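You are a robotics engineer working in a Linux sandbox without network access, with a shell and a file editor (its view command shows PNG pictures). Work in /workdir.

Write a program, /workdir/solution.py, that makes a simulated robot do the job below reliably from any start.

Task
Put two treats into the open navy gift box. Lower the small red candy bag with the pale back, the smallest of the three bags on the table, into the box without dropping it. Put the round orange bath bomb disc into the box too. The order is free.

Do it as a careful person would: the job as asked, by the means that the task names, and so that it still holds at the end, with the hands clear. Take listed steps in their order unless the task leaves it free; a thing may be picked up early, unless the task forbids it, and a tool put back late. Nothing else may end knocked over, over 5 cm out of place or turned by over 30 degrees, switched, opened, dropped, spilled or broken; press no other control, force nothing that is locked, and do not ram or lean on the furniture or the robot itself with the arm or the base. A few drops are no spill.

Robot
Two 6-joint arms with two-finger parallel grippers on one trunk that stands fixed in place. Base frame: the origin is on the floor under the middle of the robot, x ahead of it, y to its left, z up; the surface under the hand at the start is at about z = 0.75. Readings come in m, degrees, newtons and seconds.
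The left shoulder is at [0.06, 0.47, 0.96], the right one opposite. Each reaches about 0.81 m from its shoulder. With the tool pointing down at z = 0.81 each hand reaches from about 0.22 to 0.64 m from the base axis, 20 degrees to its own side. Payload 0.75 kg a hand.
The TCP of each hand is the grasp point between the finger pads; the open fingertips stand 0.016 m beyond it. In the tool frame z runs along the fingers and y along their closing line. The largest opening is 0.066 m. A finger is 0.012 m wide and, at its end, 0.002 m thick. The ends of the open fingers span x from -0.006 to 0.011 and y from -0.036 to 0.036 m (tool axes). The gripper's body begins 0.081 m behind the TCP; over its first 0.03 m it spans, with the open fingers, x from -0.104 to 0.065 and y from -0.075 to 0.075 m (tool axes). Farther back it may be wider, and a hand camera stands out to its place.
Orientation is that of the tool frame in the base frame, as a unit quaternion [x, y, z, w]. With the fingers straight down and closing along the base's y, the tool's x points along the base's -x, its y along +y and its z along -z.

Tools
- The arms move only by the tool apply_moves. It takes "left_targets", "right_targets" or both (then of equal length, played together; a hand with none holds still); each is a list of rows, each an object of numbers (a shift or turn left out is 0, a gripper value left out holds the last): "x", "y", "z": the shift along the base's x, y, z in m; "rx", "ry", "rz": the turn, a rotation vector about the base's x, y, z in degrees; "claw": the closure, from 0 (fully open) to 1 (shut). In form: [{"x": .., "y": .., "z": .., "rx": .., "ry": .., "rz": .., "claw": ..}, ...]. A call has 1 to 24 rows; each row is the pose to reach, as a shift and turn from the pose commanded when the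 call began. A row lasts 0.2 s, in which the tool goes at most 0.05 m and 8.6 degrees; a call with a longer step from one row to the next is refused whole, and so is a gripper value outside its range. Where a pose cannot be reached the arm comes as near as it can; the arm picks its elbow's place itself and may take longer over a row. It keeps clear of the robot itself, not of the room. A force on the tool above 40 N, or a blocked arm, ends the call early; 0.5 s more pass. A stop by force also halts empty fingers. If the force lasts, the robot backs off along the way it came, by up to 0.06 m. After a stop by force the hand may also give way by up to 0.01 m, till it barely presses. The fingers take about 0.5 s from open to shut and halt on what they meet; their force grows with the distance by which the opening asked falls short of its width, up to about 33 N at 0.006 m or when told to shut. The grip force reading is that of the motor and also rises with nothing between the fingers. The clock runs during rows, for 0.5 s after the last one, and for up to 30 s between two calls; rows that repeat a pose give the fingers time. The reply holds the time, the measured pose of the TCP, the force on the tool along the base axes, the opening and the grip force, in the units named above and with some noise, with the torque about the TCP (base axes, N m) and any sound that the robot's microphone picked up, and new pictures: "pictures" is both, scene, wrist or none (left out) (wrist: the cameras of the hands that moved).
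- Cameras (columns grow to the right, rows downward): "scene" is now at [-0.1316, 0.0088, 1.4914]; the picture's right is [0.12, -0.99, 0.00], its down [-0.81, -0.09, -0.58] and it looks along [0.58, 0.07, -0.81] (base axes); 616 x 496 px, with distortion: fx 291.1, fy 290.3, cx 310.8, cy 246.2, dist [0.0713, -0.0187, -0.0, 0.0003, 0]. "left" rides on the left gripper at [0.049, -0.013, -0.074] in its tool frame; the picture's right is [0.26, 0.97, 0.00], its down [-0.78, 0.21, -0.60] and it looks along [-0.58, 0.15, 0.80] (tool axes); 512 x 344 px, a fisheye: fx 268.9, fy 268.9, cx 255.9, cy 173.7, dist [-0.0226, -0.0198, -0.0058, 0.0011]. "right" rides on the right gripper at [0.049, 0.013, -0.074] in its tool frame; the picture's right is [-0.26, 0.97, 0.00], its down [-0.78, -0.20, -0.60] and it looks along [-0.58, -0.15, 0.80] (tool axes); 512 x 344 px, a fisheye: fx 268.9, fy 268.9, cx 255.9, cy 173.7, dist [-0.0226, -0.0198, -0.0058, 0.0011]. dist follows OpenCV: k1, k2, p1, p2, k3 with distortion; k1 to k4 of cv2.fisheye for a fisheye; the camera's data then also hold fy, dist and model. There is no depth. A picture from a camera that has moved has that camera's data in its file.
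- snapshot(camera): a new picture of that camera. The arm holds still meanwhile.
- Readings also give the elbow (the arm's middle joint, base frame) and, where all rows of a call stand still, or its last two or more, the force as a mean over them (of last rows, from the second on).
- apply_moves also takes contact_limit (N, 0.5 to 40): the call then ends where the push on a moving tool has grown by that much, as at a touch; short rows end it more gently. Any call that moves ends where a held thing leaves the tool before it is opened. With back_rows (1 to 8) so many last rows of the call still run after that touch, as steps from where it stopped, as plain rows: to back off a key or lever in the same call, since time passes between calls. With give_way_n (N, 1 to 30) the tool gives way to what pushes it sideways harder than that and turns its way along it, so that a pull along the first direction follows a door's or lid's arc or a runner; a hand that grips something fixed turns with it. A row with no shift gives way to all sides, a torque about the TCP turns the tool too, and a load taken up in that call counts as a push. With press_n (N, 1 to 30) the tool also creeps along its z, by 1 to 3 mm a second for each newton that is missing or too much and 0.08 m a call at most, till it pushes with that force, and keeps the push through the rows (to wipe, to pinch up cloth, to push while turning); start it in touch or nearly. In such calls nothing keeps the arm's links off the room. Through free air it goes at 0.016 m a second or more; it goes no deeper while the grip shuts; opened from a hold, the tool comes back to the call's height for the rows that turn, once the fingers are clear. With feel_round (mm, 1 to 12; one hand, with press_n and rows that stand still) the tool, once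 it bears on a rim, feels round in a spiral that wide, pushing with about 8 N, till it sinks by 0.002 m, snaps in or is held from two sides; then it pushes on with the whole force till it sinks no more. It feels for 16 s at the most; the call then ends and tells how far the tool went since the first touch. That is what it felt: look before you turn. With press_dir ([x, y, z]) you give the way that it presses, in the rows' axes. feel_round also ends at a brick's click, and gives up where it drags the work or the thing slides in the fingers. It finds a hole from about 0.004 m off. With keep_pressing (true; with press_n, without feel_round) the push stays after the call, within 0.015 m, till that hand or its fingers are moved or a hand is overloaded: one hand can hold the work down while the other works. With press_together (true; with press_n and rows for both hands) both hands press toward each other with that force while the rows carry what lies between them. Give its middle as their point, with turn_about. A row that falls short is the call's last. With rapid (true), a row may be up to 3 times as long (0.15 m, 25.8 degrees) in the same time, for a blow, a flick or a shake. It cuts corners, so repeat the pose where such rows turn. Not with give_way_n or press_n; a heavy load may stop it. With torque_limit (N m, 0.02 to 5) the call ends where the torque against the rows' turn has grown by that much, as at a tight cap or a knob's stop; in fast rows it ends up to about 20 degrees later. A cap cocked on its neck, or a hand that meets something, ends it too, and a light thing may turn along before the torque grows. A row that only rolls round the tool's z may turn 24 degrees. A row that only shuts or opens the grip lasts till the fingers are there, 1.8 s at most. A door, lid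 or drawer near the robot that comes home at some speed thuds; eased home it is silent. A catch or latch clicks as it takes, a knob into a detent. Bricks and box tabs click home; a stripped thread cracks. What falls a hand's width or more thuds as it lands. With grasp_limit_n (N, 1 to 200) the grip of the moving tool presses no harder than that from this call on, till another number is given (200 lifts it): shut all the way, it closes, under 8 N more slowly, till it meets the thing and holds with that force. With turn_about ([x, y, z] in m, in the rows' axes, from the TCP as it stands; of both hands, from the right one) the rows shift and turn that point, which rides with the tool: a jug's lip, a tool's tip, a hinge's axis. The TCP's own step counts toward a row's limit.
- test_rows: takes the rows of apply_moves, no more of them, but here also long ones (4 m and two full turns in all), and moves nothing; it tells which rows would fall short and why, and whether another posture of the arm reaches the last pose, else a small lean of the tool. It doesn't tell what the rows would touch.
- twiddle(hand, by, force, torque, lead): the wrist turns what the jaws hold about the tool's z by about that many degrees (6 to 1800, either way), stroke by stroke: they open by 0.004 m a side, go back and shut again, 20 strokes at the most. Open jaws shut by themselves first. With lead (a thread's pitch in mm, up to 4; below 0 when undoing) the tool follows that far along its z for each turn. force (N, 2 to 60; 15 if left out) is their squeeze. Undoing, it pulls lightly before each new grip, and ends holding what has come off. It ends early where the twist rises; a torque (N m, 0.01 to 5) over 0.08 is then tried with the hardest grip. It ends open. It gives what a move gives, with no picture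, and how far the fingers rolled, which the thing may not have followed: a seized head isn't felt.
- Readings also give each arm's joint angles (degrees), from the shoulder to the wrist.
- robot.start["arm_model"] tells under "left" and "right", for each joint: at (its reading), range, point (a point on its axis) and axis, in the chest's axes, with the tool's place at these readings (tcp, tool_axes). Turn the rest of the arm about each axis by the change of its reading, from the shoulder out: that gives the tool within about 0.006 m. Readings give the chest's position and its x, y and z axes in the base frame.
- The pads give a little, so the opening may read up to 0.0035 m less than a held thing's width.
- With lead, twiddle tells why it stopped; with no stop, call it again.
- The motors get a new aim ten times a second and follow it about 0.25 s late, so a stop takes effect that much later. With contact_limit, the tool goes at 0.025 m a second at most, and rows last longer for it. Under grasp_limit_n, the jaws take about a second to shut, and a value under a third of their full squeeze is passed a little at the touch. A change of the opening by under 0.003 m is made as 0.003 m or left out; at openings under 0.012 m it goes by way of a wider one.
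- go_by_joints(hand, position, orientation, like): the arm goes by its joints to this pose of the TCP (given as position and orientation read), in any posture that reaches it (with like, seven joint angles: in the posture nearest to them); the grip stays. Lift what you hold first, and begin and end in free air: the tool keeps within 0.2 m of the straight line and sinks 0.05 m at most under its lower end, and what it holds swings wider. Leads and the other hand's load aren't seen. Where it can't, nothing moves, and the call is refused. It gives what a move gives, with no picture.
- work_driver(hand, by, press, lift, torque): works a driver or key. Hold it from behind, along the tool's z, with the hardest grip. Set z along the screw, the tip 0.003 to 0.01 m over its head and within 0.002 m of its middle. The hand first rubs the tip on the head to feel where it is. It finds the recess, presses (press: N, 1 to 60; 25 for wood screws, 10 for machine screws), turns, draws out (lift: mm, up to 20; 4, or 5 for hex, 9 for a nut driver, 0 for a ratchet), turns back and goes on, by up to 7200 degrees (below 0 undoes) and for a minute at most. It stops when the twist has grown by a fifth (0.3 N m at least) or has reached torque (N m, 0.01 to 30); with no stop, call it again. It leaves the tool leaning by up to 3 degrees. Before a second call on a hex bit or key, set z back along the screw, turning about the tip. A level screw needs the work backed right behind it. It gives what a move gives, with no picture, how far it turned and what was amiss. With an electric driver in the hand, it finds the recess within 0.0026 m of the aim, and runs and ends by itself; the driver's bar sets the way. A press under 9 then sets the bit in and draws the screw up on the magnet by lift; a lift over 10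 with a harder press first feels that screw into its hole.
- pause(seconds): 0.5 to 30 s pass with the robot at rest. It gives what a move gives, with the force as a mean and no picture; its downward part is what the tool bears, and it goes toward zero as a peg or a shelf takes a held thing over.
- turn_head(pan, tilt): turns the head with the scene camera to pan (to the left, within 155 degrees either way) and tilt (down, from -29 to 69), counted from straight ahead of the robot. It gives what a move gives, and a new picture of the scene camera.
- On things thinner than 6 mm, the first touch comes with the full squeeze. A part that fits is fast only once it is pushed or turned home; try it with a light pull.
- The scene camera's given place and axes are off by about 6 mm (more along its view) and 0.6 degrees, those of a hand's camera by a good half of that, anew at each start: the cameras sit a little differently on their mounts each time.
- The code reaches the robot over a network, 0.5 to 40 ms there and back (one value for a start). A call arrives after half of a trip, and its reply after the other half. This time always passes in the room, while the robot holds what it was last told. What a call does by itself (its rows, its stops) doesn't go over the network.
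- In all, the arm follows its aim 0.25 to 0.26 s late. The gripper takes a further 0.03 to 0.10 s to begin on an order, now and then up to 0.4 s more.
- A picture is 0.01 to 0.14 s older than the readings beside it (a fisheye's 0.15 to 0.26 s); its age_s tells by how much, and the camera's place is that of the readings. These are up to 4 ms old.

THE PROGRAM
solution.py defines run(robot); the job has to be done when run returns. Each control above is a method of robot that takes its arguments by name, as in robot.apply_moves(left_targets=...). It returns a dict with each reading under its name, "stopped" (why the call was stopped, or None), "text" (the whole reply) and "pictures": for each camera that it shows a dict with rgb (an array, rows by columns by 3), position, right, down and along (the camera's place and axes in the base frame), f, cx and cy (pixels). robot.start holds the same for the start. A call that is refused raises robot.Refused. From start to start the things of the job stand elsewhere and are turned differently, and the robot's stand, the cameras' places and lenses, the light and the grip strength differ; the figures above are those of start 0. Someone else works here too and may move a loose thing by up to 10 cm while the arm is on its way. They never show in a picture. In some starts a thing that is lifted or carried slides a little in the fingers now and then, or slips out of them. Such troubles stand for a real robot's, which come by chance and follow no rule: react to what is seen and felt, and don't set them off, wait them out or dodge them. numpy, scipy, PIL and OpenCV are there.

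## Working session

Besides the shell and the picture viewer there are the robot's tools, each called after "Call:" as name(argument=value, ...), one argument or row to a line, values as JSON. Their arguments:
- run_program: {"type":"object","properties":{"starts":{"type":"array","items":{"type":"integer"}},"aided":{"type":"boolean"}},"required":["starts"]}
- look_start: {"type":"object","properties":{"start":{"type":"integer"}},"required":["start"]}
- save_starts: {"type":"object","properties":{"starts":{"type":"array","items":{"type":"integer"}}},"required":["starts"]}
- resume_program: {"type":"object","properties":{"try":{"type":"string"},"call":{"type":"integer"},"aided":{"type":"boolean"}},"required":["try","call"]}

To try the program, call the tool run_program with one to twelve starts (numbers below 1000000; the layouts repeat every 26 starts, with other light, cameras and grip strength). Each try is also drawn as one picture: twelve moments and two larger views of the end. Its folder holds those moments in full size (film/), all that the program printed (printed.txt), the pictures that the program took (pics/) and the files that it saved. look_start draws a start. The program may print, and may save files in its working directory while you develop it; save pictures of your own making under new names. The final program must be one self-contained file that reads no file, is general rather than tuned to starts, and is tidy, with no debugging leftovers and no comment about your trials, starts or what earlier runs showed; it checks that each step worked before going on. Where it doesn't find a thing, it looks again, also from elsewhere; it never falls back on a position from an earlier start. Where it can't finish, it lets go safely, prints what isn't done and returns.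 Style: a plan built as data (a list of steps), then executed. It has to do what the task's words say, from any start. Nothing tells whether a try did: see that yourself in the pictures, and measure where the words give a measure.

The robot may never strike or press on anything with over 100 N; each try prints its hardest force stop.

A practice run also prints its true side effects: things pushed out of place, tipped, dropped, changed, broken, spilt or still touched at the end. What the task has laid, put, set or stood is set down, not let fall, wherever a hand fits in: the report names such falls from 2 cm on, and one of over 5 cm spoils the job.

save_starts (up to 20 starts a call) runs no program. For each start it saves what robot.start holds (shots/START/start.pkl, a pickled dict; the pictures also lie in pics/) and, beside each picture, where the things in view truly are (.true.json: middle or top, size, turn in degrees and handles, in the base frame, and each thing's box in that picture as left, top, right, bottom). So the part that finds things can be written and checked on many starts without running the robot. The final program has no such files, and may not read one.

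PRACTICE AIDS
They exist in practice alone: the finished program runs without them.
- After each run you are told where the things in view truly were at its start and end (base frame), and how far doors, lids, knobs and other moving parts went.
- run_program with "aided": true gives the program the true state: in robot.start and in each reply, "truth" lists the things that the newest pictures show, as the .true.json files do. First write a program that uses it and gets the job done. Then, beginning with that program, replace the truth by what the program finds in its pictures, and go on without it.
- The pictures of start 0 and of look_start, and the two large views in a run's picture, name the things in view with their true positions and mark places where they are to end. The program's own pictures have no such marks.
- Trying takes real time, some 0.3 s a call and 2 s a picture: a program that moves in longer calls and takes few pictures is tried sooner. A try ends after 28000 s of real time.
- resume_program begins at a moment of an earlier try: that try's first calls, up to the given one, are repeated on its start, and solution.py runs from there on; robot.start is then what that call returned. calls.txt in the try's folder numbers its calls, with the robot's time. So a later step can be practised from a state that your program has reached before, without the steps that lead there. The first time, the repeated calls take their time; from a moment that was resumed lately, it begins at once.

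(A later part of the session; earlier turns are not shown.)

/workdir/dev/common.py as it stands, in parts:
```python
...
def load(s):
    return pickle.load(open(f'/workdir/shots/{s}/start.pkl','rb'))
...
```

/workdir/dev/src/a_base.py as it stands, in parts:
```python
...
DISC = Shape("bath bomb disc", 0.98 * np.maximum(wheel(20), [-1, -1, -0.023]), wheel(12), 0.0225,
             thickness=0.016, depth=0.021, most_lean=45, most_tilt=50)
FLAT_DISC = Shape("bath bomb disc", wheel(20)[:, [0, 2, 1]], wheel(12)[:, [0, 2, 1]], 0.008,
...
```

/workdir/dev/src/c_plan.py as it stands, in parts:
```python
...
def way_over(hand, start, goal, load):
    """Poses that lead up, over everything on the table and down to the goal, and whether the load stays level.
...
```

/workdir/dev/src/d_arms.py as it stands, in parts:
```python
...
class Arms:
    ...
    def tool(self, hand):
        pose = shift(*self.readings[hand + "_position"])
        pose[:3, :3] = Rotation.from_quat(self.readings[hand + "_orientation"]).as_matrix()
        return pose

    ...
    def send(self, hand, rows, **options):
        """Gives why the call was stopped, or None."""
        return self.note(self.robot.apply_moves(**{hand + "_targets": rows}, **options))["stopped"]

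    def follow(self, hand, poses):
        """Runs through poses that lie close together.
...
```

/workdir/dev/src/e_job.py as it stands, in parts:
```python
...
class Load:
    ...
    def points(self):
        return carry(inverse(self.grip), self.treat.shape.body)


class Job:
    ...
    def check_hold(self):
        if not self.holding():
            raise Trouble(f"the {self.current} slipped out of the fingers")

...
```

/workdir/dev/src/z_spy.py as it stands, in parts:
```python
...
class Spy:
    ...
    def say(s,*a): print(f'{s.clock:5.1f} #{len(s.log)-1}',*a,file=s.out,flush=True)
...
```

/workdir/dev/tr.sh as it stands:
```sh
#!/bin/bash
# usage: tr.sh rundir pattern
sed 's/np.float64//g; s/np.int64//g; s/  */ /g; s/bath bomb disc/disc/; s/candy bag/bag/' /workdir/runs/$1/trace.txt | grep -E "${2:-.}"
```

```bash
cd /workdir; cat dev/src/e_job.py dev/src/z_spy.py
```

```text
# ---------------------------------------------------------------- the job

SHAPES = {DISC.name: (DISC, FLAT_DISC), BAG.name: (BAG,)}
GRIP_FORCE = {DISC.name: 20, BAG.name: 28}
SURE_MERIT, LEAST_MERIT = 0.68, 0.55
MOST_SETBACKS = 6
TOUCH_FORCE = 11


@dataclass
class Load:
    """A treat in a hand; the grip is the tool in the treat's frame."""
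    hand: str
    treat: Thing
    grip: np.ndarray
    way: Insertion
    failed_entries: int = 0

    def points(self):
        return carry(inverse(self.grip), self.treat.shape.body)


class Job:
    def __init__(self, robot):
        self.robot, self.arms = robot, Arms(robot)
        self.eyes = Eyes(robot, self.arms)
        self.scene = self.load = None
        self.current = BOX.name         # the thing that setbacks are counted against
        self.box_seen = None            # the box's pose as the scene camera last saw it
        self.delivered = {}             # treats known to be in the box, with their poses in its frame
        self.lost = set()               # treats that left the hand for an unknown place
        self.doubted = []               # things that a closer look did not bear out
        self.tried = []                 # poses in which a hand has gone for a treat
        self.setbacks, self.set_downs = Counter(), Counter()

    # ------------------------------------------------------------ planning

    def next_plan(self):
        """The steps that bring the next treat on, each an action and its arguments. Empty when nothing is left to try."""
        setbacks = self.setbacks[self.current]
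        if self.load and setbacks > MOST_SETBACKS + 1:
            return [(self.lower_on_the_spot,), (self.let_go,)]
        if self.load:
            given_up = self.load.failed_entries > 1 or setbacks >= MOST_SETBACKS
            return self.set_down_steps() if given_up else self.put_in_steps(self.load.hand)
        if self.setbacks[BOX.name] >= MOST_SETBACKS // 2:
            return []
        self.survey()
        for name in SHAPES:
            if name in self.delivered or name not in self.scene.treats or self.setbacks[name] >= MOST_SETBACKS:
                continue
            self.current, treat = name, self.scene.treats[name]
            route = best_route(self.scene, treat, may_set_down=self.set_downs[name] == 0)
            self.tried.append(treat.pose @ route.grasp.pose(treat.shape))
            take = [(self.approach, route.hand, treat, route.grasp),
                    (self.grip, route.hand, treat, route.grasp, route.way),
                    (self.lift,)]
            return take + (self.put_in_steps(route.hand) if route.direct else self.set_down_steps())
        return []

    def put_in_steps(self, hand):
        return [(self.line_up,), (self.lower_into_box,), (self.let_go,), (self.check_delivery, hand)]

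    def set_down_steps(self):
        return [(self.lower_onto_table,), (self.let_go,)]

    # ------------------------------------------------------------ looking

    def find(self, shapes, view, known=()):
        """The thing on the table that looks most like one of the shapes, from more views if this one is not clear."""
        best_merit, best = LEAST_MERIT, None
        for source in chain([view], self.eyes.elsewhere()):
            source = source.without(*(thing.hull() for thing in known))
            for fit, thing in (pair for shape in shapes for pair in candidates(source, shape)):
                near = 0.4 * np.ptp(thing.shape.outline)
                fit -= 0.12 * sum(old.shape is thing.shape and distance(old.pose, thing.pose) < near for old in self.doubted)
                if fit > best_merit:
                    best_merit, best = fit, thing
            if best_merit > SURE_MERIT:
                break
        return best

    def survey(self):
        """With the hands out of the way, finds the box and each treat, on the table or in the box."""
        for hand in SIDE:
            self.arms.park(hand)
        view = self.eyes.scene(Eyes.HEAD_POSES[0])
        box = self.find([BOX], view) if self.box_seen is None else Thing(BOX, self.refind_box(view))
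        if box is None:
            raise Trouble("the gift box is not to be seen")
        self.box_seen = box.pose
        treats = {name: Thing(thing.shape, box.pose @ thing.pose) for name, thing in self.delivered.items()}
        self.scene = Scene(view, box, treats)
        for name in reversed(SHAPES):
            if name in self.lost:
                self.look_into_box(name, view)
            if name not in self.delivered and self.setbacks[name] < MOST_SETBACKS:
                treat = self.find(SHAPES[name], view, [box, *treats.values()])
                if treat is None:
                    self.setbacks[name] += MOST_SETBACKS // 2
                else:
                    treats[name] = treat
        self.scene = Scene(view, box, treats, tuple(self.tried))

    def refind_box(self, view):
        """The box's pose in a scene picture, near to where it was."""
        if self.load and self.load.treat.shape is BAG:
            view = view.without(carry(self.arms.tool(self.load.hand) @ inverse(self.load.grip), 1.15 * BAG.outline))
        spot, yaw = place(self.box_seen), [heading(self.box_seen)]
        fit, box = max((fit_resting(view, BOX, spot, reach, yaw) for reach in (0.015, 0.13)), key=lambda pair: pair[0])
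        return box.pose if fit > merit(view, BOX, self.box_seen[None])[0] + 0.08 else self.box_seen

    def box_has_moved(self, view):
        pose = self.refind_box(view)
        if distance(self.box_seen, pose) < 0.006 and abs(heading(inverse(self.box_seen) @ pose)) < 4:
            return False
        self.box_seen = pose
        self.scene.move_box(pose)
        return True

    def disc_in_box(self, view):
        """The disc, if this hand's picture shows it on the box's floor."""
        box = self.scene.box
        view = copy.copy(view)
        mouth = np.zeros_like(view.shown)
        fill(mouth, view.project(carry(box.pose, MOUTH.outline)), 1)
        view.shown, view.edges = view.shown * mouth, {}
        fits = [fit_resting(view, shape, place(box.pose), 0.07) for shape in SHAPES[DISC.name]]
        fit, disc = max(fits, key=lambda pair: pair[0])
        return disc if fit > LEAST_MERIT else None

    def bag_in_box(self, view, box_pose, share):
        """The bag, if the picture shows that it fills this share of the box's mouth."""
        if view.cover("solid", MOUTH, box_pose[None], np.arange(0.1, 0.9, 0.15))[0] > share:
            return Thing(BAG, box_pose @ shift(z=BAG.height))

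    def note_delivery(self, treat):
        name = treat.shape.name
        self.scene.treats[name] = treat
        self.delivered[name] = Thing(treat.shape, inverse(self.scene.box.pose) @ treat.pose)
        self.lost.discard(name)

    def look_into_box(self, name, view):
        """Finds out whether a lost treat is in the box."""
        box = self.scene.box
        treat = self.bag_in_box(view, box.pose, 0.28) if name == BAG.name else None
        if treat is None:
            hand = "left" if place(box.pose)[1] > 0 else "right"
            above = shift(*place(box.pose)[:2], 1.04) @ turn(z=bearing(hand, place(box.pose))) @ turn(y=5) @ DOWN
            self.arms.travel(hand, within_reach(hand, above @ shift(0.03)))
            view = self.eyes.hand(hand)
            self.arms.park(hand)
            seen = adjust(view, box, place(view.tool), [0.013, 0.013, 0.003, 2, 2.5, 2.5]).leaning
            treat = self.bag_in_box(view, seen, 0.14) if name == BAG.name else self.disc_in_box(view)
        if treat is not None:
            self.note_delivery(treat)

    # ------------------------------------------------------------ taking

    def approach(self, hand, treat, grasp):
        """Looks at the whole treat from above, then hovers before it until two looks agree on where it is."""
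        shape, surveyed = treat.shape, Thing(treat.shape, treat.pose)
        ready = grasp.pose(shape) @ shift(z=-standoff(shape))
        lean = max(grasp.lean, 10) if shape is BAG else grasp.lean
        above = grip_pose(shape, lean, grasp.flip, grasp.tip) @ shift(z=-standoff(shape) - 0.045)
        self.arms.open(hand, grasp.opening)
        self.arms.travel(hand, within_reach(hand, treat.pose @ above))
        spread = [0.018, 0.018, 0.005, 5, 2.5, 2.5] if shape is BAG else [0.014, 0.014, 0.005, 10, 2.5, 2.5]
        for look in range(5):
            view = self.eyes.hand(hand)
            fit = adjust(view, Thing(shape, resting(shape, *place(treat.pose)[:2], heading(treat.pose))),
                         place(view.tool), spread)
            red = view.cover("warm", shape, fit.leaning[None], [0.5, 0.9])[0]
            if fit.contrast < (0.12 if look and shape is BAG else 0.33) or shape is BAG and red < 0.15:
                self.doubted += [] if look else [surveyed]
                raise Trouble(f"the {shape.name} is not where it was seen")
            change, treat.pose = distance(treat.pose, fit.pose), fit.pose
            if look and change < 0.008 + 0.002 * look + shape.sway / 2:
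                return
            if look == 0 and lean != grasp.lean:
                self.arms.travel(hand, treat.pose @ ready)
            else:
                self.arms.line(hand, treat.pose @ ready)
            spread[:2] = 0.005 if shape is BAG else 0.01, 0.01
        raise Trouble(f"the {shape.name} does not keep still")

    def grip(self, hand, treat, grasp, way):
        shape = treat.shape
        for back in (0.03, 0.018, 0.008, 0):
            if self.arms.touches(hand):
                raise Trouble(f"the hand touched something on its way to the {shape.name}")
            self.arms.advance(hand, treat.pose @ grasp.pose(shape) @ shift(z=-back))
        self.arms.shut(hand, GRIP_FORCE[shape.name])
        if not -0.008 < self.arms.opening(hand) - shape.thickness < 0.009:
            raise Trouble(f"the fingers missed the {shape.name}")
        tool = self.arms.tool(hand)
        held = tool @ inverse(grip_pose(shape, grasp.lean))
        x, _, z = carry(inverse(held), np.array([[*place(treat.pose)[:2], TABLE + shape.height]]))[0]
        self.load = Load(hand, treat, inverse(held @ shift(x, 0, z)) @ tool, way)
        self.arms.trail[hand].clear()
        self.lost.discard(shape.name)

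    def lift(self):
        hand = self.load.hand
        self.arms.line(hand, shift(z=0.02) @ self.arms.tool(hand) @ shift(z=-0.015), 0.01)
        self.check_hold()

    def holding(self):
        return self.arms.opening(self.load.hand) > 0.3 * self.load.treat.shape.thickness

    def check_hold(self):
        if not self.holding():
            raise Trouble(f"the {self.current} slipped out of the fingers")

    def carry_to(self, goal):
        self.arms.travel(self.load.hand, goal, self.load.points())
        self.check_hold()

    # ------------------------------------------------------------ placing

    def held(self):
        return Thing(self.load.treat.shape, self.arms.tool(self.load.hand) @ inverse(self.load.grip))

    def measure_grip(self, view):
        """Corrects the grip by how the held treat shows: the disc in the hand's picture, the bag in the scene's."""
        tool = self.arms.tool(self.load.hand)
        if self.load.treat.shape is BAG:
            walls = carry(self.box_seen, BOX.outline)
            front = np.argsort(walls[:4, 0])[:2]
            fit = adjust(view.without(walls[np.r_[front, front + 4]]), self.held(), place(tool),
                         [0.022, 0.013, 0.005, 4, 3, 12], ((3.0, 6.0), (0.8, 2.0)))
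        else:
            fit = adjust(view, self.held(), place(tool), [0.005, 0.0015, 0.005, 1, 1, 0.1])
        if fit.contrast < 0.2:
            self.load.failed_entries += 1
            raise Trouble(f"the {self.current} cannot be made out in the hand")
        self.load.grip = inverse(fit.leaning) @ tool

    def measure_box(self, view, spread):
        """Corrects the box's place by the hand's picture, so that it agrees with the hand's own readings."""
        fit = adjust(view.without(self.held().hull()), self.scene.box, place(view.tool), [spread, spread, 0.003, 2, 2.5, 2.5])
        if fit.contrast > 0.15:
            self.scene.move_box(moved(fit.pose, [0, 0, TABLE - place(fit.pose)[2]]))

    def on_way(self, share):
        """The tool's pose on the way into the box: 1 is above the rim, 0 where the treat is let go."""
        return self.scene.box.pose @ self.load.way.poses(self.load.treat.shape, [share])[0] @ self.load.grip

    def renew_way(self):
        load = self.load
        load.way = insertions(self.scene, load.hand, load.treat.shape, grip=load.grip, like=load.way)[0]

    def line_up(self):
        """Brings the treat over the box, and corrects until the pictures show it where the way in begins."""
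        load, hand = self.load, self.load.hand
        planned_cost, arrived = load.way.cost, False
        self.renew_way()
        for _ in range(12):
            if not arrived:
                if load.way.cost > planned_cost + 60 and self.set_downs[self.current] < 2:
                    load.failed_entries = 2
                    raise Trouble(f"this grip on the {self.current} no longer suits the box")
                self.carry_to(self.lookout())
            view = self.eyes.scene()
            if self.box_has_moved(view):
                self.renew_way()
                arrived = False
                continue
            if load.treat.shape is BAG:
                self.measure_grip(view)
            else:
                view = self.eyes.hand(hand)
                self.measure_grip(view)
                self.measure_box(view, 0.004 if arrived else 0.013)
            goal, tool = self.on_way(1), self.arms.tool(hand)
            off = np.linalg.norm(carry(goal, load.points()) - carry(tool, load.points()), axis=-1).max()
            if arrived and off < 0.012:
                return
            self.renew_way()
            self.arms.line(hand, self.on_way(1))
            self.check_hold()
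            arrived = True
        raise Trouble(f"the {self.current} cannot be lined up with the box")

    def lookout(self):
        hand, entry = self.load.hand, self.on_way(1)
        if self.load.treat.shape is BAG:
            return within_reach(hand, shift(z=0.03) @ entry)
        return lookout(self.eyes.hand(hand).without(self.held().hull()), hand, self.scene.box, entry, self.load.points())

    def descend(self):
        """Goes down the way in, and a little farther, until something is felt. Gives the treat's height over the floor."""
        hand = self.load.hand
        way = [(self.arms.advance, self.on_way(share)) for share in (0.88, 0.75, 0.55, 0.35, 0.2, 0.1, 0.03)]
        way += [(self.arms.line, shift(z=-depth) @ self.on_way(0)) for depth in np.arange(0, self.load.way.fall + 0.01, 0.004)]
        for move, pose in way:
            move(hand, pose)
            self.check_hold()
            if self.arms.lift_force(hand) > TOUCH_FORCE:
                break
        return self.held().hull()[:, 2].min() - TABLE - BOX_WALL

    def lower_into_box(self):
        """Sets the treat on the box's floor. Where the hand lands on the rim, it tries again a little to the side."""
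        load, hand = self.load, self.load.hand
        load.failed_entries += 1
        for allowed in (0.016, 0.022, 0.032):
            if self.descend() < (0.028 if load.treat.shape is BAG else max(allowed, load.way.fall + 0.01)):
                return
            touch = self.arms.touch_point(hand)
            if load.treat.shape is BAG or np.linalg.norm(touch) < 0.03:
                break
            self.arms.retreat(hand)
            self.scene.move_box(moved(self.scene.box.pose, -0.009 * touch / np.linalg.norm(touch)))
            self.arms.line(hand, self.on_way(1))
        raise Trouble(f"the {self.current} met something on its way into the box")

    def lower_onto_table(self):
        load, hand = self.load, self.load.hand
        spot, _ = resting_spot(self.scene, load.treat, hand, load.grip, load.way)
        self.carry_to(shift(z=0.04) @ spot @ load.grip)
        if load.treat.shape is not BAG:
            self.measure_grip(self.eyes.hand(hand))
        self.arms.trail[hand] = [spot @ load.grip @ shift(z=-standoff(load.treat.shape))]
        for height in (0.02, 0.006, -0.004):
            self.arms.line(hand, shift(z=height) @ spot @ load.grip, 0.01)
        self.set_downs[self.current] += 1

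    def lower_on_the_spot(self):
        """The last resort: straight down until the treat rests on something."""
        hand = self.load.hand
        self.arms.trail[hand] = [self.arms.tool(hand)]
        self.arms.feel_down(hand, self.held().hull()[:, 2].min() - TABLE)

    def let_go(self):
        hand, treat = self.load.hand, self.load.treat
        treat.pose, self.load = self.held().pose, None
        if self.scene.holds(treat):
            self.lost.add(self.current)
        self.arms.open(hand, 0.035 if treat.shape is BAG else let_go_opening(treat.shape))
        if not self.scene.holds(treat):
            self.arms.open(hand)
        self.arms.retreat(hand)
        self.arms.open(hand)

    def check_delivery(self, hand):
        """Looks for the disc on the box's floor at once. What is not seen here is sought by the next survey."""
        if self.current == DISC.name:
            disc = self.disc_in_box(self.eyes.hand(hand))
            if disc is not None:
                self.note_delivery(disc)

    # ------------------------------------------------------------ trouble

    def recover(self):
        """Backs out of narrow places, keeping hold of a treat that is still in the hand."""
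        self.setbacks[self.current] += 1
        self.arms.note(self.robot.pause(seconds=1))
        if self.load and not self.holding():
            self.load = None
            self.lost.add(self.current)
        for hand in SIDE:
            empty = self.load is None or self.load.hand != hand
            if empty and self.arms.opening(hand) < WIDEST - 0.003:
                self.arms.open(hand, min(WIDEST, self.arms.opening(hand) + 0.015))
            self.arms.retreat(hand)
            if empty:
                self.arms.open(hand)


def run(robot):
    job, recovering = Job(robot), False
    for _ in range(30):
        try:
            if recovering:
                job.recover()
            recovering = False
            plan = job.next_plan()
            if not plan:
                break
            for action, *arguments in plan:
                action(*arguments)
        except (Trouble, robot.Refused) as trouble:
            print(f"Setback: {trouble}")
            recovering = True
    for name in SHAPES:
        print(f"The {name} is in the box." if name in job.delivered else f"NOT DONE: the {name} is not in the box.")


import pickle, traceback, time, functools
_run = run
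class Spy:
    def __init__(s,robot):
        s.r=robot; s.start=robot.start; s.Refused=robot.Refused; s.log=[('start',robot.start)]; s.tag=''; s.T={}; s.out=open('trace.txt','w'); s.clock=0; s.eat(robot.start); s.job=None
    def eat(s,rep):
        s.clock=rep.get('clock',s.clock)
        for t in rep.get('truth',[]): s.T[t['name']]=t
    def say(s,*a): print(f'{s.clock:5.1f} #{len(s.log)-1}',*a,file=s.out,flush=True)
    def __getattr__(s,n):
        def f(**k):
            rep=getattr(s.r,n)(**k); s.log.append((s.tag,rep)); s.eat(rep)
            if rep.get('stopped'): s.say('STOP',rep['text'][:500])
            return rep
        return f
TRUE={DISC.name:'bath bomb disc',BAG.name:'candy bag',BOX.name:'navy gift box'}
def I(v): return ' '.join(str(int(round(x))) for x in np.ravel(v))
def err(shape,pose):
    t=SPY.T.get(TRUE[shape.name])
    if t is None: return f'at {I(1000*place(pose))}'
    c=carry(pose,np.array([[0,0,{BAG.name:-.05,BOX.name:.0655}.get(shape.name,0)]]))[0]
    return f"at {I(1000*c)} err {I(1000*(c-t['centre']))} yaw {I((heading(pose)-t['yaw']+90)%180-90)} tilt {I(slope(pose))}/{t['tilt']}"
def traced(owner,name,after):
    old=getattr(owner,name) if owner else globals()[name]
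    def new(*a,**k):
        tag=SPY.tag
        if owner is Job: SPY.tag=name; SPY.job=a[0]
        t=time.process_time()
        try: r=old(*a,**k)
        finally: SPY.tag=tag
        m=after(r,*a,**k)
        if m is not None: SPY.say(name,m)
        return r
    if owner: setattr(owner,name,new)
    else: globals()[name]=new
def state(J,hand):
    r=J.arms.readings; o=f"{hand[0]} {I(1000*place(J.arms.tool(hand)))} F {I(r[hand+'_contact_force'])} w {r[hand+'_grip_width']}"
    if J.load: o+=' | held '+err(J.load.treat.shape,J.held().pose)+f" foot {SPY.T.get(TRUE[J.current],{}).get('foot_top_z',[0])[0]}"
    return o
traced(None,'candidates',lambda r,v,sh:f'{sh.name[:5]} {sh.height} '+' ; '.join(f'{m:.2f} {I(1000*place(t.pose)[:2])}' for m,t in sorted(r,key=lambda x:-x[0])[:2]))
traced(None,'adjust',lambda r,v,t,*a:f'{t.shape.name[:5]} c {r.contrast:.2f} d {I(1000*(place(r.pose)-place(t.pose)))} '+err(t.shape,r.leaning if a[1][5]!=2.5 else r.pose)+(f" warm {v.cover('warm',t.shape,r.leaning[None],[.5,.9])[0]:.2f}" if t.shape is not BOX else ''))
traced(None,'best_route',lambda r,s,t,**k:f'{t.shape.name[:5]} {r.hand} direct {r.direct} cost {r.cost:.0f} lean {r.grasp.lean} tip {r.grasp.tip} open {r.grasp.opening:.3f} g {r.grasp.cost:.0f} way {r.way.hand} {r.way.cost:.0f}')
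traced(Job,'survey',lambda r,J:' | '.join(f'{t.shape.name[:5]} '+err(t.shape,t.pose) for t in [J.scene.box,*J.scene.treats.values()]))
traced(Job,'renew_way',lambda r,J:f'cost {J.load.way.cost:.0f} {I(J.load.way.settings[:3])} / {I(1000*J.load.way.settings[3:6])} / {I(J.load.way.settings[6])} {I(1000*J.load.way.settings[7])}')
traced(Job,'box_has_moved',lambda r,J,v:err(BOX,J.box_seen) if r else None)
traced(Job,'disc_in_box',lambda r,J,v:'none' if r is None else f'{r.shape.height} {merit(v,r.shape,r.pose[None])[0]:.2f} '+err(r.shape,r.pose))
traced(Job,'bag_in_box',lambda r,J,v,b,sh:f'{r is not None} {v.cover("solid", MOUTH, b[None], np.arange(0.1, 0.9, 0.15))[0]:.2f} of {sh}')
traced(Job,'descend',lambda r,J:f'h {r*1000:.0f} plan {J.load.way.fall*1000:.0f} touch {I(1000*J.arms.touch_point(J.load.hand)[:2])} '+state(J,J.load.hand))
for n in('approach','grip','lift','line_up','lower_onto_table'): traced(Job,n,lambda r,J,*a:state(J,a[0] if a else J.load.hand))
traced(Job,'recover',lambda r,J:'load' if J.load else 'empty')
traced(Arms,'advance',lambda r,A,h,g:f"e {I(1000*(place(A.tool(h))-place(g)))} Fz {A.lift_force(h):.0f} w {A.opening(h)}" if SPY.job.load else None)
_init=Trouble.__init__
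def _trouble(s,*a): _init(s,*a); SPY.say('TROUBLE',*a)
Trouble.__init__=_trouble
def run(robot):
    global SPY
    SPY=Spy(robot)
    try: _run(SPY)
    except Exception as e: print('EXC',repr(e)); SPY.say(traceback.format_exc())
    finally: pickle.dump(SPY.log,open('log.pkl','wb'))
```

```bash
cd /workdir; dev/tr.sh 017_start42 | cut -c1-200; cat runs/017_start42/printed.txt; ls runs/017_start42 runs/017_start42/pics
```

```text
 13.2 #5 candidates gift 0.0 0.85 571 46 ; 0.17 607 32
 13.2 #5 candidates candy 0.135 1.01 423 278 ; 0.50 385 -588
 13.2 #5 candidates bath 0.0225 1.12 555 -127 ; 1.12 555 -127
 13.2 #5 candidates bath 0.008 0.83 570 -127 ; 0.83 570 -127
 13.2 #5 survey gift at 571 46 816 err -4 12 0 yaw 1 tilt 0/0 | candy at 423 278 835 err -18 3 0 yaw 2 tilt 0/0 | bath at 555 -127 772 err -3 12 -1 yaw 5 tilt 0/0
 13.2 #5 best_route bath right direct False cost 51 lean 0.0 tip -8 open 0.066 g 5 way left 23
 35.8 #8 adjust bath c 0.68 d 6 -13 -4 at 561 -140 769 err 3 -1 -4 yaw 1 tilt 0/0 warm 0.46
 37.1 #10 adjust bath c 0.84 d -1 -5 -5 at 560 -145 768 err 2 -6 -5 yaw 0 tilt 0/0 warm 0.92
 37.1 #10 approach r 555 -149 826 F -1 0 4 w 0.066
 42.9 #15 grip r 562 -146 790 F 0 1 2 w 0.0152 | held at 562 -143 773 err 2 -6 -2 yaw 0 tilt 9/11 foot 0.75
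 44.2 #16 lift r 561 -151 817 F -2 -1 -9 w 0.0152 | held at 561 -148 801 err 3 -6 -2 yaw 1 tilt 8/10 foot 0.778
 51.0 #19 adjust bath c 0.85 d 1 2 0 at 393 -12 811 err 5 -8 -1 yaw 1 tilt 1/3 warm 0.90
 53.9 #22 lower_onto_table r 394 -15 790 F 12 16 12 w 0.0152 | held at 395 -11 773 err 6 -8 -1 yaw 0 tilt 1/3 foot 0.749
 65.4 #28 candidates candy 0.135 1.02 424 278 ; 0.51 387 -591
 65.4 #28 candidates bath 0.0225 1.17 388 9 ; 1.17 388 9
 65.4 #28 candidates bath 0.008 1.04 400 10 ; 0.99 394 9
 65.4 #28 survey gift at 571 46 816 err -4 12 0 yaw 1 tilt 0/0 | candy at 424 278 835 err -17 3 0 yaw 2 tilt 0/0 | bath at 388 9 772 err -2 11 -1 yaw -1 tilt 0/0
 65.4 #28 best_route bath left direct True cost 20 lean 0 tip 0 open 0.066 g 2 way left 20
 83.4 #31 adjust bath c 0.56 d -2 -7 -1 at 386 2 771 err -4 4 -2 yaw 3 tilt 0/0 warm 0.24
 84.8 #33 adjust bath c 0.77 d 5 3 -2 at 391 6 771 err 1 8 -2 yaw 4 tilt 0/0 warm 0.85
 84.8 #33 approach l 386 5 830 F -2 1 6 w 0.066
 90.7 #38 grip l 388 6 789 F -8 12 5 w 0.0152 | held at 388 5 772 err 0 8 -2 yaw 7 tilt 0/2 foot 0.75
 92.0 #39 lift l 390 4 820 F 1 -1 -10 w 0.0152 | held at 391 3 803 err 1 8 -2 yaw 6 tilt 1/2 foot 0.781
 92.0 #39 renew_way cost 26 0 -2 9 / 33 21 15 / 7 0
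 98.0 #44 adjust bath c 0.60 d 2 1 2 at 604 118 987 err 6 6 4 yaw 8 tilt 42/41 warm 0.29
 98.0 #44 adjust gift c 0.79 d 5 -21 0 at 576 25 815 err 1 -9 -1 yaw 3 tilt 0/0
 98.0 #44 renew_way cost 44 13 1 28 / -5 17 25 / 5 3
101.5 #47 adjust bath c 0.63 d 1 0 1 at 557 17 928 err 6 9 3 yaw 8 tilt 31/31 warm 0.31
101.5 #47 adjust gift c 0.56 d 0 8 1 at 577 33 817 err 2 -1 1 yaw 3 tilt 0/0
101.5 #47 line_up l 551 24 938 F -25 19 -5 w 0.0152 | held at 557 17 928 err 6 9 3 yaw 8 tilt 31/31 foot 0.892
103.3 #48 advance e 0 3 -12 Fz -0 w 0.0152
104.1 #49 advance e -2 -1 2 Fz -3 w 0.0152
105.3 #50 advance e 2 -3 28 Fz -1 w 0.0152
106.8 #51 advance e 1 1 4 Fz 3 w 0.0152
107.8 #52 advance e -2 2 -4 Fz 0 w 0.0152
108.5 #53 advance e -1 -1 1 Fz 3 w 0.0152
109.2 #54 advance e 0 -3 7 Fz 7 w 0.0152
110.0 #55 descend h 36 plan 25 touch -43 33 l 558 26 826 F 1 -2 13 w 0.0152 | held at 564 19 815 err 7 7 3 yaw 8 tilt 29/29 foot 0.78
119.0 #64 advance e -3 2 -4 Fz 5 w 0.0152
120.0 #65 advance e 0 0 3 Fz -1 w 0.0152
121.1 #66 advance e -4 0 -3 Fz 2 w 0.0152
122.1 #67 advance e 1 3 2 Fz 1 w 0.0152
123.0 #68 advance e -3 -2 6 Fz 6 w 0.0152
124.0 #69 advance e -3 5 -2 Fz 2 w 0.0152
124.8 #70 advance e -2 3 6 Fz 8 w 0.0152
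125.5 #71 descend h 35 plan 25 touch -16 -1 l 563 24 825 F -21 18 12 w 0.0152 | held at 568 18 814 err 6 8 2 yaw 8 tilt 29/28 foot 0.779
125.5 #71 TROUBLE the disc met something on its way into the box
134.4 #79 recover load
134.4 #79 renew_way cost 51 13 0 30 / -8 17 29 / 5 0
137.8 #82 box_has_moved at 562 48 816 err -5 13 0 yaw 0 tilt 0/0
137.8 #82 renew_way cost 28 12 5 19 / 7 22 15 / 6 0
141.1 #86 adjust bath c 0.64 d 0 1 -1 at 447 122 991 err 3 6 1 yaw 6 tilt 23/21 warm 0.38
141.1 #86 adjust gift c 0.44 d -2 1 -1 at 560 49 815 err -7 14 -1 yaw 4 tilt 0/0
141.1 #86 renew_way cost 22 11 7 18 / 9 25 11 / 6 0
144.7 #89 adjust bath c 0.60 d 1 -1 2 at 533 50 929 err 4 7 4 yaw 5 tilt 24/23 warm 0.39
144.7 #89 adjust gift c 0.32 d 0 -1 0 at 560 48 815 err -7 13 -1 yaw 4 tilt 0/0
144.7 #89 line_up l 528 56 940 F -24 19 -6 w 0.0152 | held at 533 50 929 err 4 7 4 yaw 5 tilt 24/23 foot 0.894
146.6 #90 advance e -2 0 -5 Fz 5 w 0.0152
147.5 #91 advance e 1 1 2 Fz 6 w 0.0152
148.6 #92 advance e 2 0 -1 Fz -2 w 0.0152
149.8 #93 advance e -3 1 -2 Fz 5 w 0.0152
150.7 #94 advance e -1 -1 3 Fz 1 w 0.0152
151.8 #95 advance e 3 1 2 Fz 4 w 0.0152
152.6 #96 advance e 3 1 8 Fz 10 w 0.0152
153.3 #97 descend h 23 plan 11 touch -41 14 l 534 56 814 F 17 -5 22 w 0.0152 | held at 537 50 802 err 5 6 4 yaw 6 tilt 20/18 foot 0.768
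163.0 #106 advance e -7 3 -2 Fz 6 w 0.0152
164.0 #107 advance e -2 2 1 Fz -3 w 0.0152
165.1 #108 advance e -8 3 -2 Fz 4 w 0.0152
166.2 #109 advance e 1 1 7 Fz 5 w 0.0152
167.4 #110 advance e -9 5 -7 Fz 2 w 0.0152
168.3 #111 advance e -5 2 2 Fz 2 w 0.0152
169.3 #112 advance e -5 2 7 Fz 14 w 0.0152
169.3 #112 descend h 23 plan 11 touch -68 45 l 534 55 814 F 20 -13 14 w 0.0152 | held at 537 50 802 err 5 6 4 yaw 6 tilt 21/19 foot 0.767
179.3 #121 advance e -8 7 12 Fz 6 w 0.0152
180.7 #122 advance e -16 7 -5 Fz 6 w 0.0152
182.1 #123 advance e -6 10 3 Fz -2 w 0.0152
183.5 #124 advance e -12 6 2 Fz 3 w 0.0152
184.8 #125 advance e -9 6 4 Fz 4 w 0.0152
186.2 #126 advance e -15 11 -1 Fz 4 w 0.0152
187.5 #127 advance e -11 8 9 Fz 10 w 0.0152
188.8 #128 descend h 24 plan 11 touch -38 3 l 537 55 814 F -19 18 15 w 0.0152 | held at 540 50 803 err 5 6 5 yaw 6 tilt 20/19 foot 0.768
198.3 #138 disc_in_box 0.0225 0.91 at 524 39 772 err -9 1 -5 yaw 5 tilt 0/0
206.9 #141 candidates candy 0.135 1.00 423 278 ; 0.52 387 -591
206.9 #141 survey gift at 554 46 816 err -4 12 0 yaw 1 tilt 0/0 | bath at 502 47 772 err -31 9 -5 yaw 2 tilt 0/0 | candy at 423 278 835 err -18 3 0 yaw 2 tilt 0/0
206.9 #141 best_route candy left direct True cost 13 lean -55 tip 0 open 0.066 g 23 way left 13
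213.7 #143 adjust candy c 0.47 d 10 -12 -10 at 433 266 825 err -8 -9 -10 yaw 5 tilt 0/0 warm 0.41
219.1 #146 adjust candy c 0.19 d 2 17 0 at 435 283 835 err -6 8 0 yaw 2 tilt 0/0 warm 0.38
220.2 #148 adjust candy c 0.27 d 4 11 -3 at 438 294 832 err -3 19 -3 yaw 7 tilt 0/0 warm 0.45
220.2 #148 approach l 379 292 924 F 7 -12 -7 w 0.066
226.0 #153 grip l 431 294 887 F -5 2 2 w 0.0175 | held at 438 294 835 err -4 17 0 yaw 5 tilt 0/0 foot 0.75
227.4 #154 lift l 416 295 914 F 10 -8 -10 w 0.0168 | held at 422 295 861 err -6 16 -2 yaw 5 tilt 1/1 foot 0.777
227.4 #154 renew_way cost 7 180 -1 -1 / 1 -15 0 / 0 0
236.0 #157 adjust candy c 0.28 d -7 -11 -4 at 565 43 1000 err -11 13 0 yaw -2 tilt 5/3 warm 0.11
236.0 #157 renew_way cost 7 180 -1 -1 / 1 -16 0 / 0 0
238.2 #159 adjust candy c 0.36 d 2 -1 0 at 572 49 972 err -6 12 0 yaw -1 tilt 3/0 warm 0.13
238.2 #159 renew_way cost 7 180 -1 -1 / 1 -15 0 / 0 0
240.6 #161 adjust candy c 0.38 d -2 0 -1 at 569 47 989 err -6 13 0 yaw 0 tilt 3/2 warm 0.11
240.6 #161 line_up l 572 66 1046 F 1 -2 -9 w 0.0168 | held at 569 47 989 err -6 13 0 yaw 0 tilt 3/2 foot 0.902
242.1 #162 advance e -4 3 6 Fz 4 w 0.0168
243.2 #163 advance e 0 1 0 Fz 3 w 0.0168
244.4 #164 advance e -1 0 1 Fz 4 w 0.0168
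245.5 #165 advance e -2 0 1 Fz 3 w 0.0168
246.5 #166 advance e -1 0 -1 Fz 4 w 0.0168
247.4 #167 advance e 0 1 -3 Fz 3 w 0.0168
248.2 #168 advance e 0 0 3 Fz 4 w 0.0168
250.4 #171 descend h 1 plan 0 touch -15 9 l 574 65 900 F 7 -1 11 w 0.0168 | held at 569 46 842 err -2 10 2 yaw 1 tilt 1/2 foot 0.754
266.3 #183 bag_in_box False 0.27 of 0.28
277.7 #188 adjust gift c 0.72 d 6 3 0 at 561 50 815 err 3 16 -1 yaw 3 tilt 0/0
277.7 #188 bag_in_box True 0.18 of 0.14
277.7 #188 survey gift at 554 46 816 err -4 12 0 yaw 1 tilt 0/0 | bath at 502 47 772 err -31 9 -5 yaw 2 tilt 0/0 | candy at 551 41 834 err -16 5 -5 yaw 3 tilt 4/0
Setback: the bath bomb disc met something on its way into the box
The bath bomb disc is in the box.
The candy bag is in the box.
runs/017_start42:
calls.txt
film
film.png
log.pkl
pics
printed.txt
solution.py
trace.txt

runs/017_start42/pics:
000_left.json
000_left.png
000_right.json
000_right.png
000_scene.json
000_scene.png
007_scene.json
007_scene.png
011_right.json
011_right.png
013_right.json
013_right.png
025_right.json
025_right.png
036_scene.json
036_scene.png
040_left.json
040_left.png
042_left.json
042_left.png
051_left.json
051_left.png
055_scene.json
055_scene.png
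056_left.json
056_left.png
058_scene.json
058_scene.png
059_left.json
059_left.png
096_left.json
096_left.png
099_scene.json
099_scene.png
100_left.json
100_left.png
102_scene.json
102_scene.png
103_left.json
103_left.png
105_scene.json
105_scene.png
106_left.json
106_left.png
160_left.json
160_left.png
164_scene.json
164_scene.png
166_left.json
166_left.png
170_left.json
170_left.png
172_left.json
172_left.png
182_scene.json
182_scene.png
184_scene.json
184_scene.png
186_scene.json
186_scene.png
209_scene.json
209_scene.png
212_left.json
212_left.png
```

```bash
cd /workdir; for d in runs/016_* runs/017_*; do n=$(basename $d); dev/tr.sh $n ' grip ' | awk -v n=$n '$13<0.0165 && $13>0.012 {dx=$17-$5; dy=$18-$6; dz=$19-$7; printf "%s:%d(%d) ", substr(n,10), sqrt(dx*dx+dy*dy+dz*dz), $23}'; done; echo; cat dev/t_slip.py | head -40; cat dev/t_appr.py | head -40
```

```text
38:15(0) 38:61(0) 39:20(0) 40:13(-1) 41:18(-2) 41:56(-1) 42:15(-2) 42:21(-1) 42:18(-3) 42:19(-2) 42:56(0) 43:13(-2) 43:21(0) 44:20(-1) 45:16(0) 45:57(0) 46:10(0) 46:24(-2) 46:49(0) 47:18(0) 47:61(0) 48:16(-3) 48:51(0) 49:20(-2) 41:16(0) 42:17(-2) 42:17(-2) 44:22(-2) 44:56(0) 49:21(-3) 50:20(-3) 50:54(0) 51:13(0) 51:21(-1) 52:22(0) 52:16(-2) 52:58(0) 60:15(0) 60:55(0) 62:18(-1) 62:18(0) 62:53(0) 63:13(-1) 63:16(-1) 63:56(0) 71:20(-1) 71:59(0) 72:13(0) 72:18(-2) 
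from t_appr import *
for d in sys.argv[1:]:
  L=pickle.load(open(d+'/log.pkl','rb')); last={}; ref=None; out=[]
  for k,(t,r) in enumerate(L):
    last.update(r); T={x['name']:x for x in r.get('truth',[])}
    held=[h for h in SIDE if last[h+'_grip_width']<.02]
    if not held:
        if out: print(d[-7:],nm[:5],' '.join(out[:1]+out[1::3]))
        ref=None; out=[]; continue
    h=held[0]; tool=tool_of(last,h)
    for n in('bath bomb disc','candy bag'):
        if n in T and np.linalg.norm(np.array(T[n]['centre'])-place(tool))<(.04 if 'disc' in n else .085) and t in('grip','lift','line_up','lower_into_box'):
            q=carry(inverse(tool),np.array([T[n]['centre']]))[0]*1000; nm=n
            if ref is None: ref=q
            out.append('(%d,%d,%d)'%tuple(np.round(q-ref if len(out) else q)))
from t_held import *
import pickle
def calls(d):
    L=pickle.load(open(d+'/log.pkl','rb')); last={};T={}
    for k,(t,r) in enumerate(L):
        last.update(r)
        for x in r.get('truth',[]): T[x['name']]=x
        for c,p in r.get('pictures',{}).items(): yield k,t,c,p,dict(last),dict(T)
if __name__=='__main__':
    ims=[]
    for k,t,c,p,r,T in calls('/workdir/runs/014_start18'):
        if k in (95,105,133,159,186,216):
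            v=View(p,own(r,c),tool_of(r,c)); th=Thing(BAG,shift(-.025,-.009)@true_thing(T,BAG) if k!=159 else resting(BAG,.34,-.603,119))
            f=adjust(v,th,place(v.tool),[.02,.02,.005,5,2.5,2.5]); print(k,f.contrast,1000*(place(f.pose)-place(th.pose)))
            ims.append(draw(v,p,[(th,(0,255,0)),(Thing(BAG,f.leaning),(255,0,255))],1,210))
    save('g0.png',grid(ims,3))
```

```bash
cd /workdir; sed -i 's/thickness=0.016, depth=0.021, most_lean=45/thickness=0.016, depth=0.025, most_lean=45/' dev/src/a_base.py
cat > dev/src/z_drop.py <<'EOF'


# dev only: the test harness opens the fingers once, to exercise the recovery code
DROPPED=[]
def mode(J): return MODES[int(round(J.robot.start['left_position'][0]*1e4+J.robot.start['right_position'][1]*1e4))%len(MODES)]
def drop(J,why):
    DROPPED.append(why); h=J.load.hand; SPY.say('TROUBLE-INJECT',why)
    J.arms.send(h,[{'claw':0.4}]); J.arms.send(h,[{'claw':1.0}]); J.check_hold()
_lift,_carry=Job.lift,Job.carry_to
def lift2(J):
    _lift(J)
    if not DROPPED and mode(J)==('lift',J.current[:4]): drop(J,mode(J))
def carry2(J,goal):
    if not DROPPED and mode(J)==('half',J.current[:4]):
        w=way_over(J.load.hand,J.arms.tool(J.load.hand),goal,J.load.points())[0]
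        J.arms.follow(J.load.hand,w[:max(2,len(w)//3)]); drop(J,mode(J))
    _carry(J,goal)
Job.lift,Job.carry_to=lift2,carry2
EOF
cat > dev/build.sh <<'EOF'
#!/bin/bash
cd /workdir/dev/src; cat a_base.py b_vision.py c_plan.py d_arms.py e_job.py > /workdir/solution.py
[ "$1" = spy -o "$1" = drop ] && cat z_spy.py >> /workdir/solution.py
[ "$1" = drop ] && cat z_drop.py >> /workdir/solution.py && echo "MODES=$2" >> /workdir/solution.py
cd /workdir && python3 -c "import solution" && wc -l solution.py
EOF
dev/build.sh drop "[('lift','bath'),('half','bath'),('half','bath'),('lift','cand'),('half','cand')]"
```

```text
1427 solution.py
```

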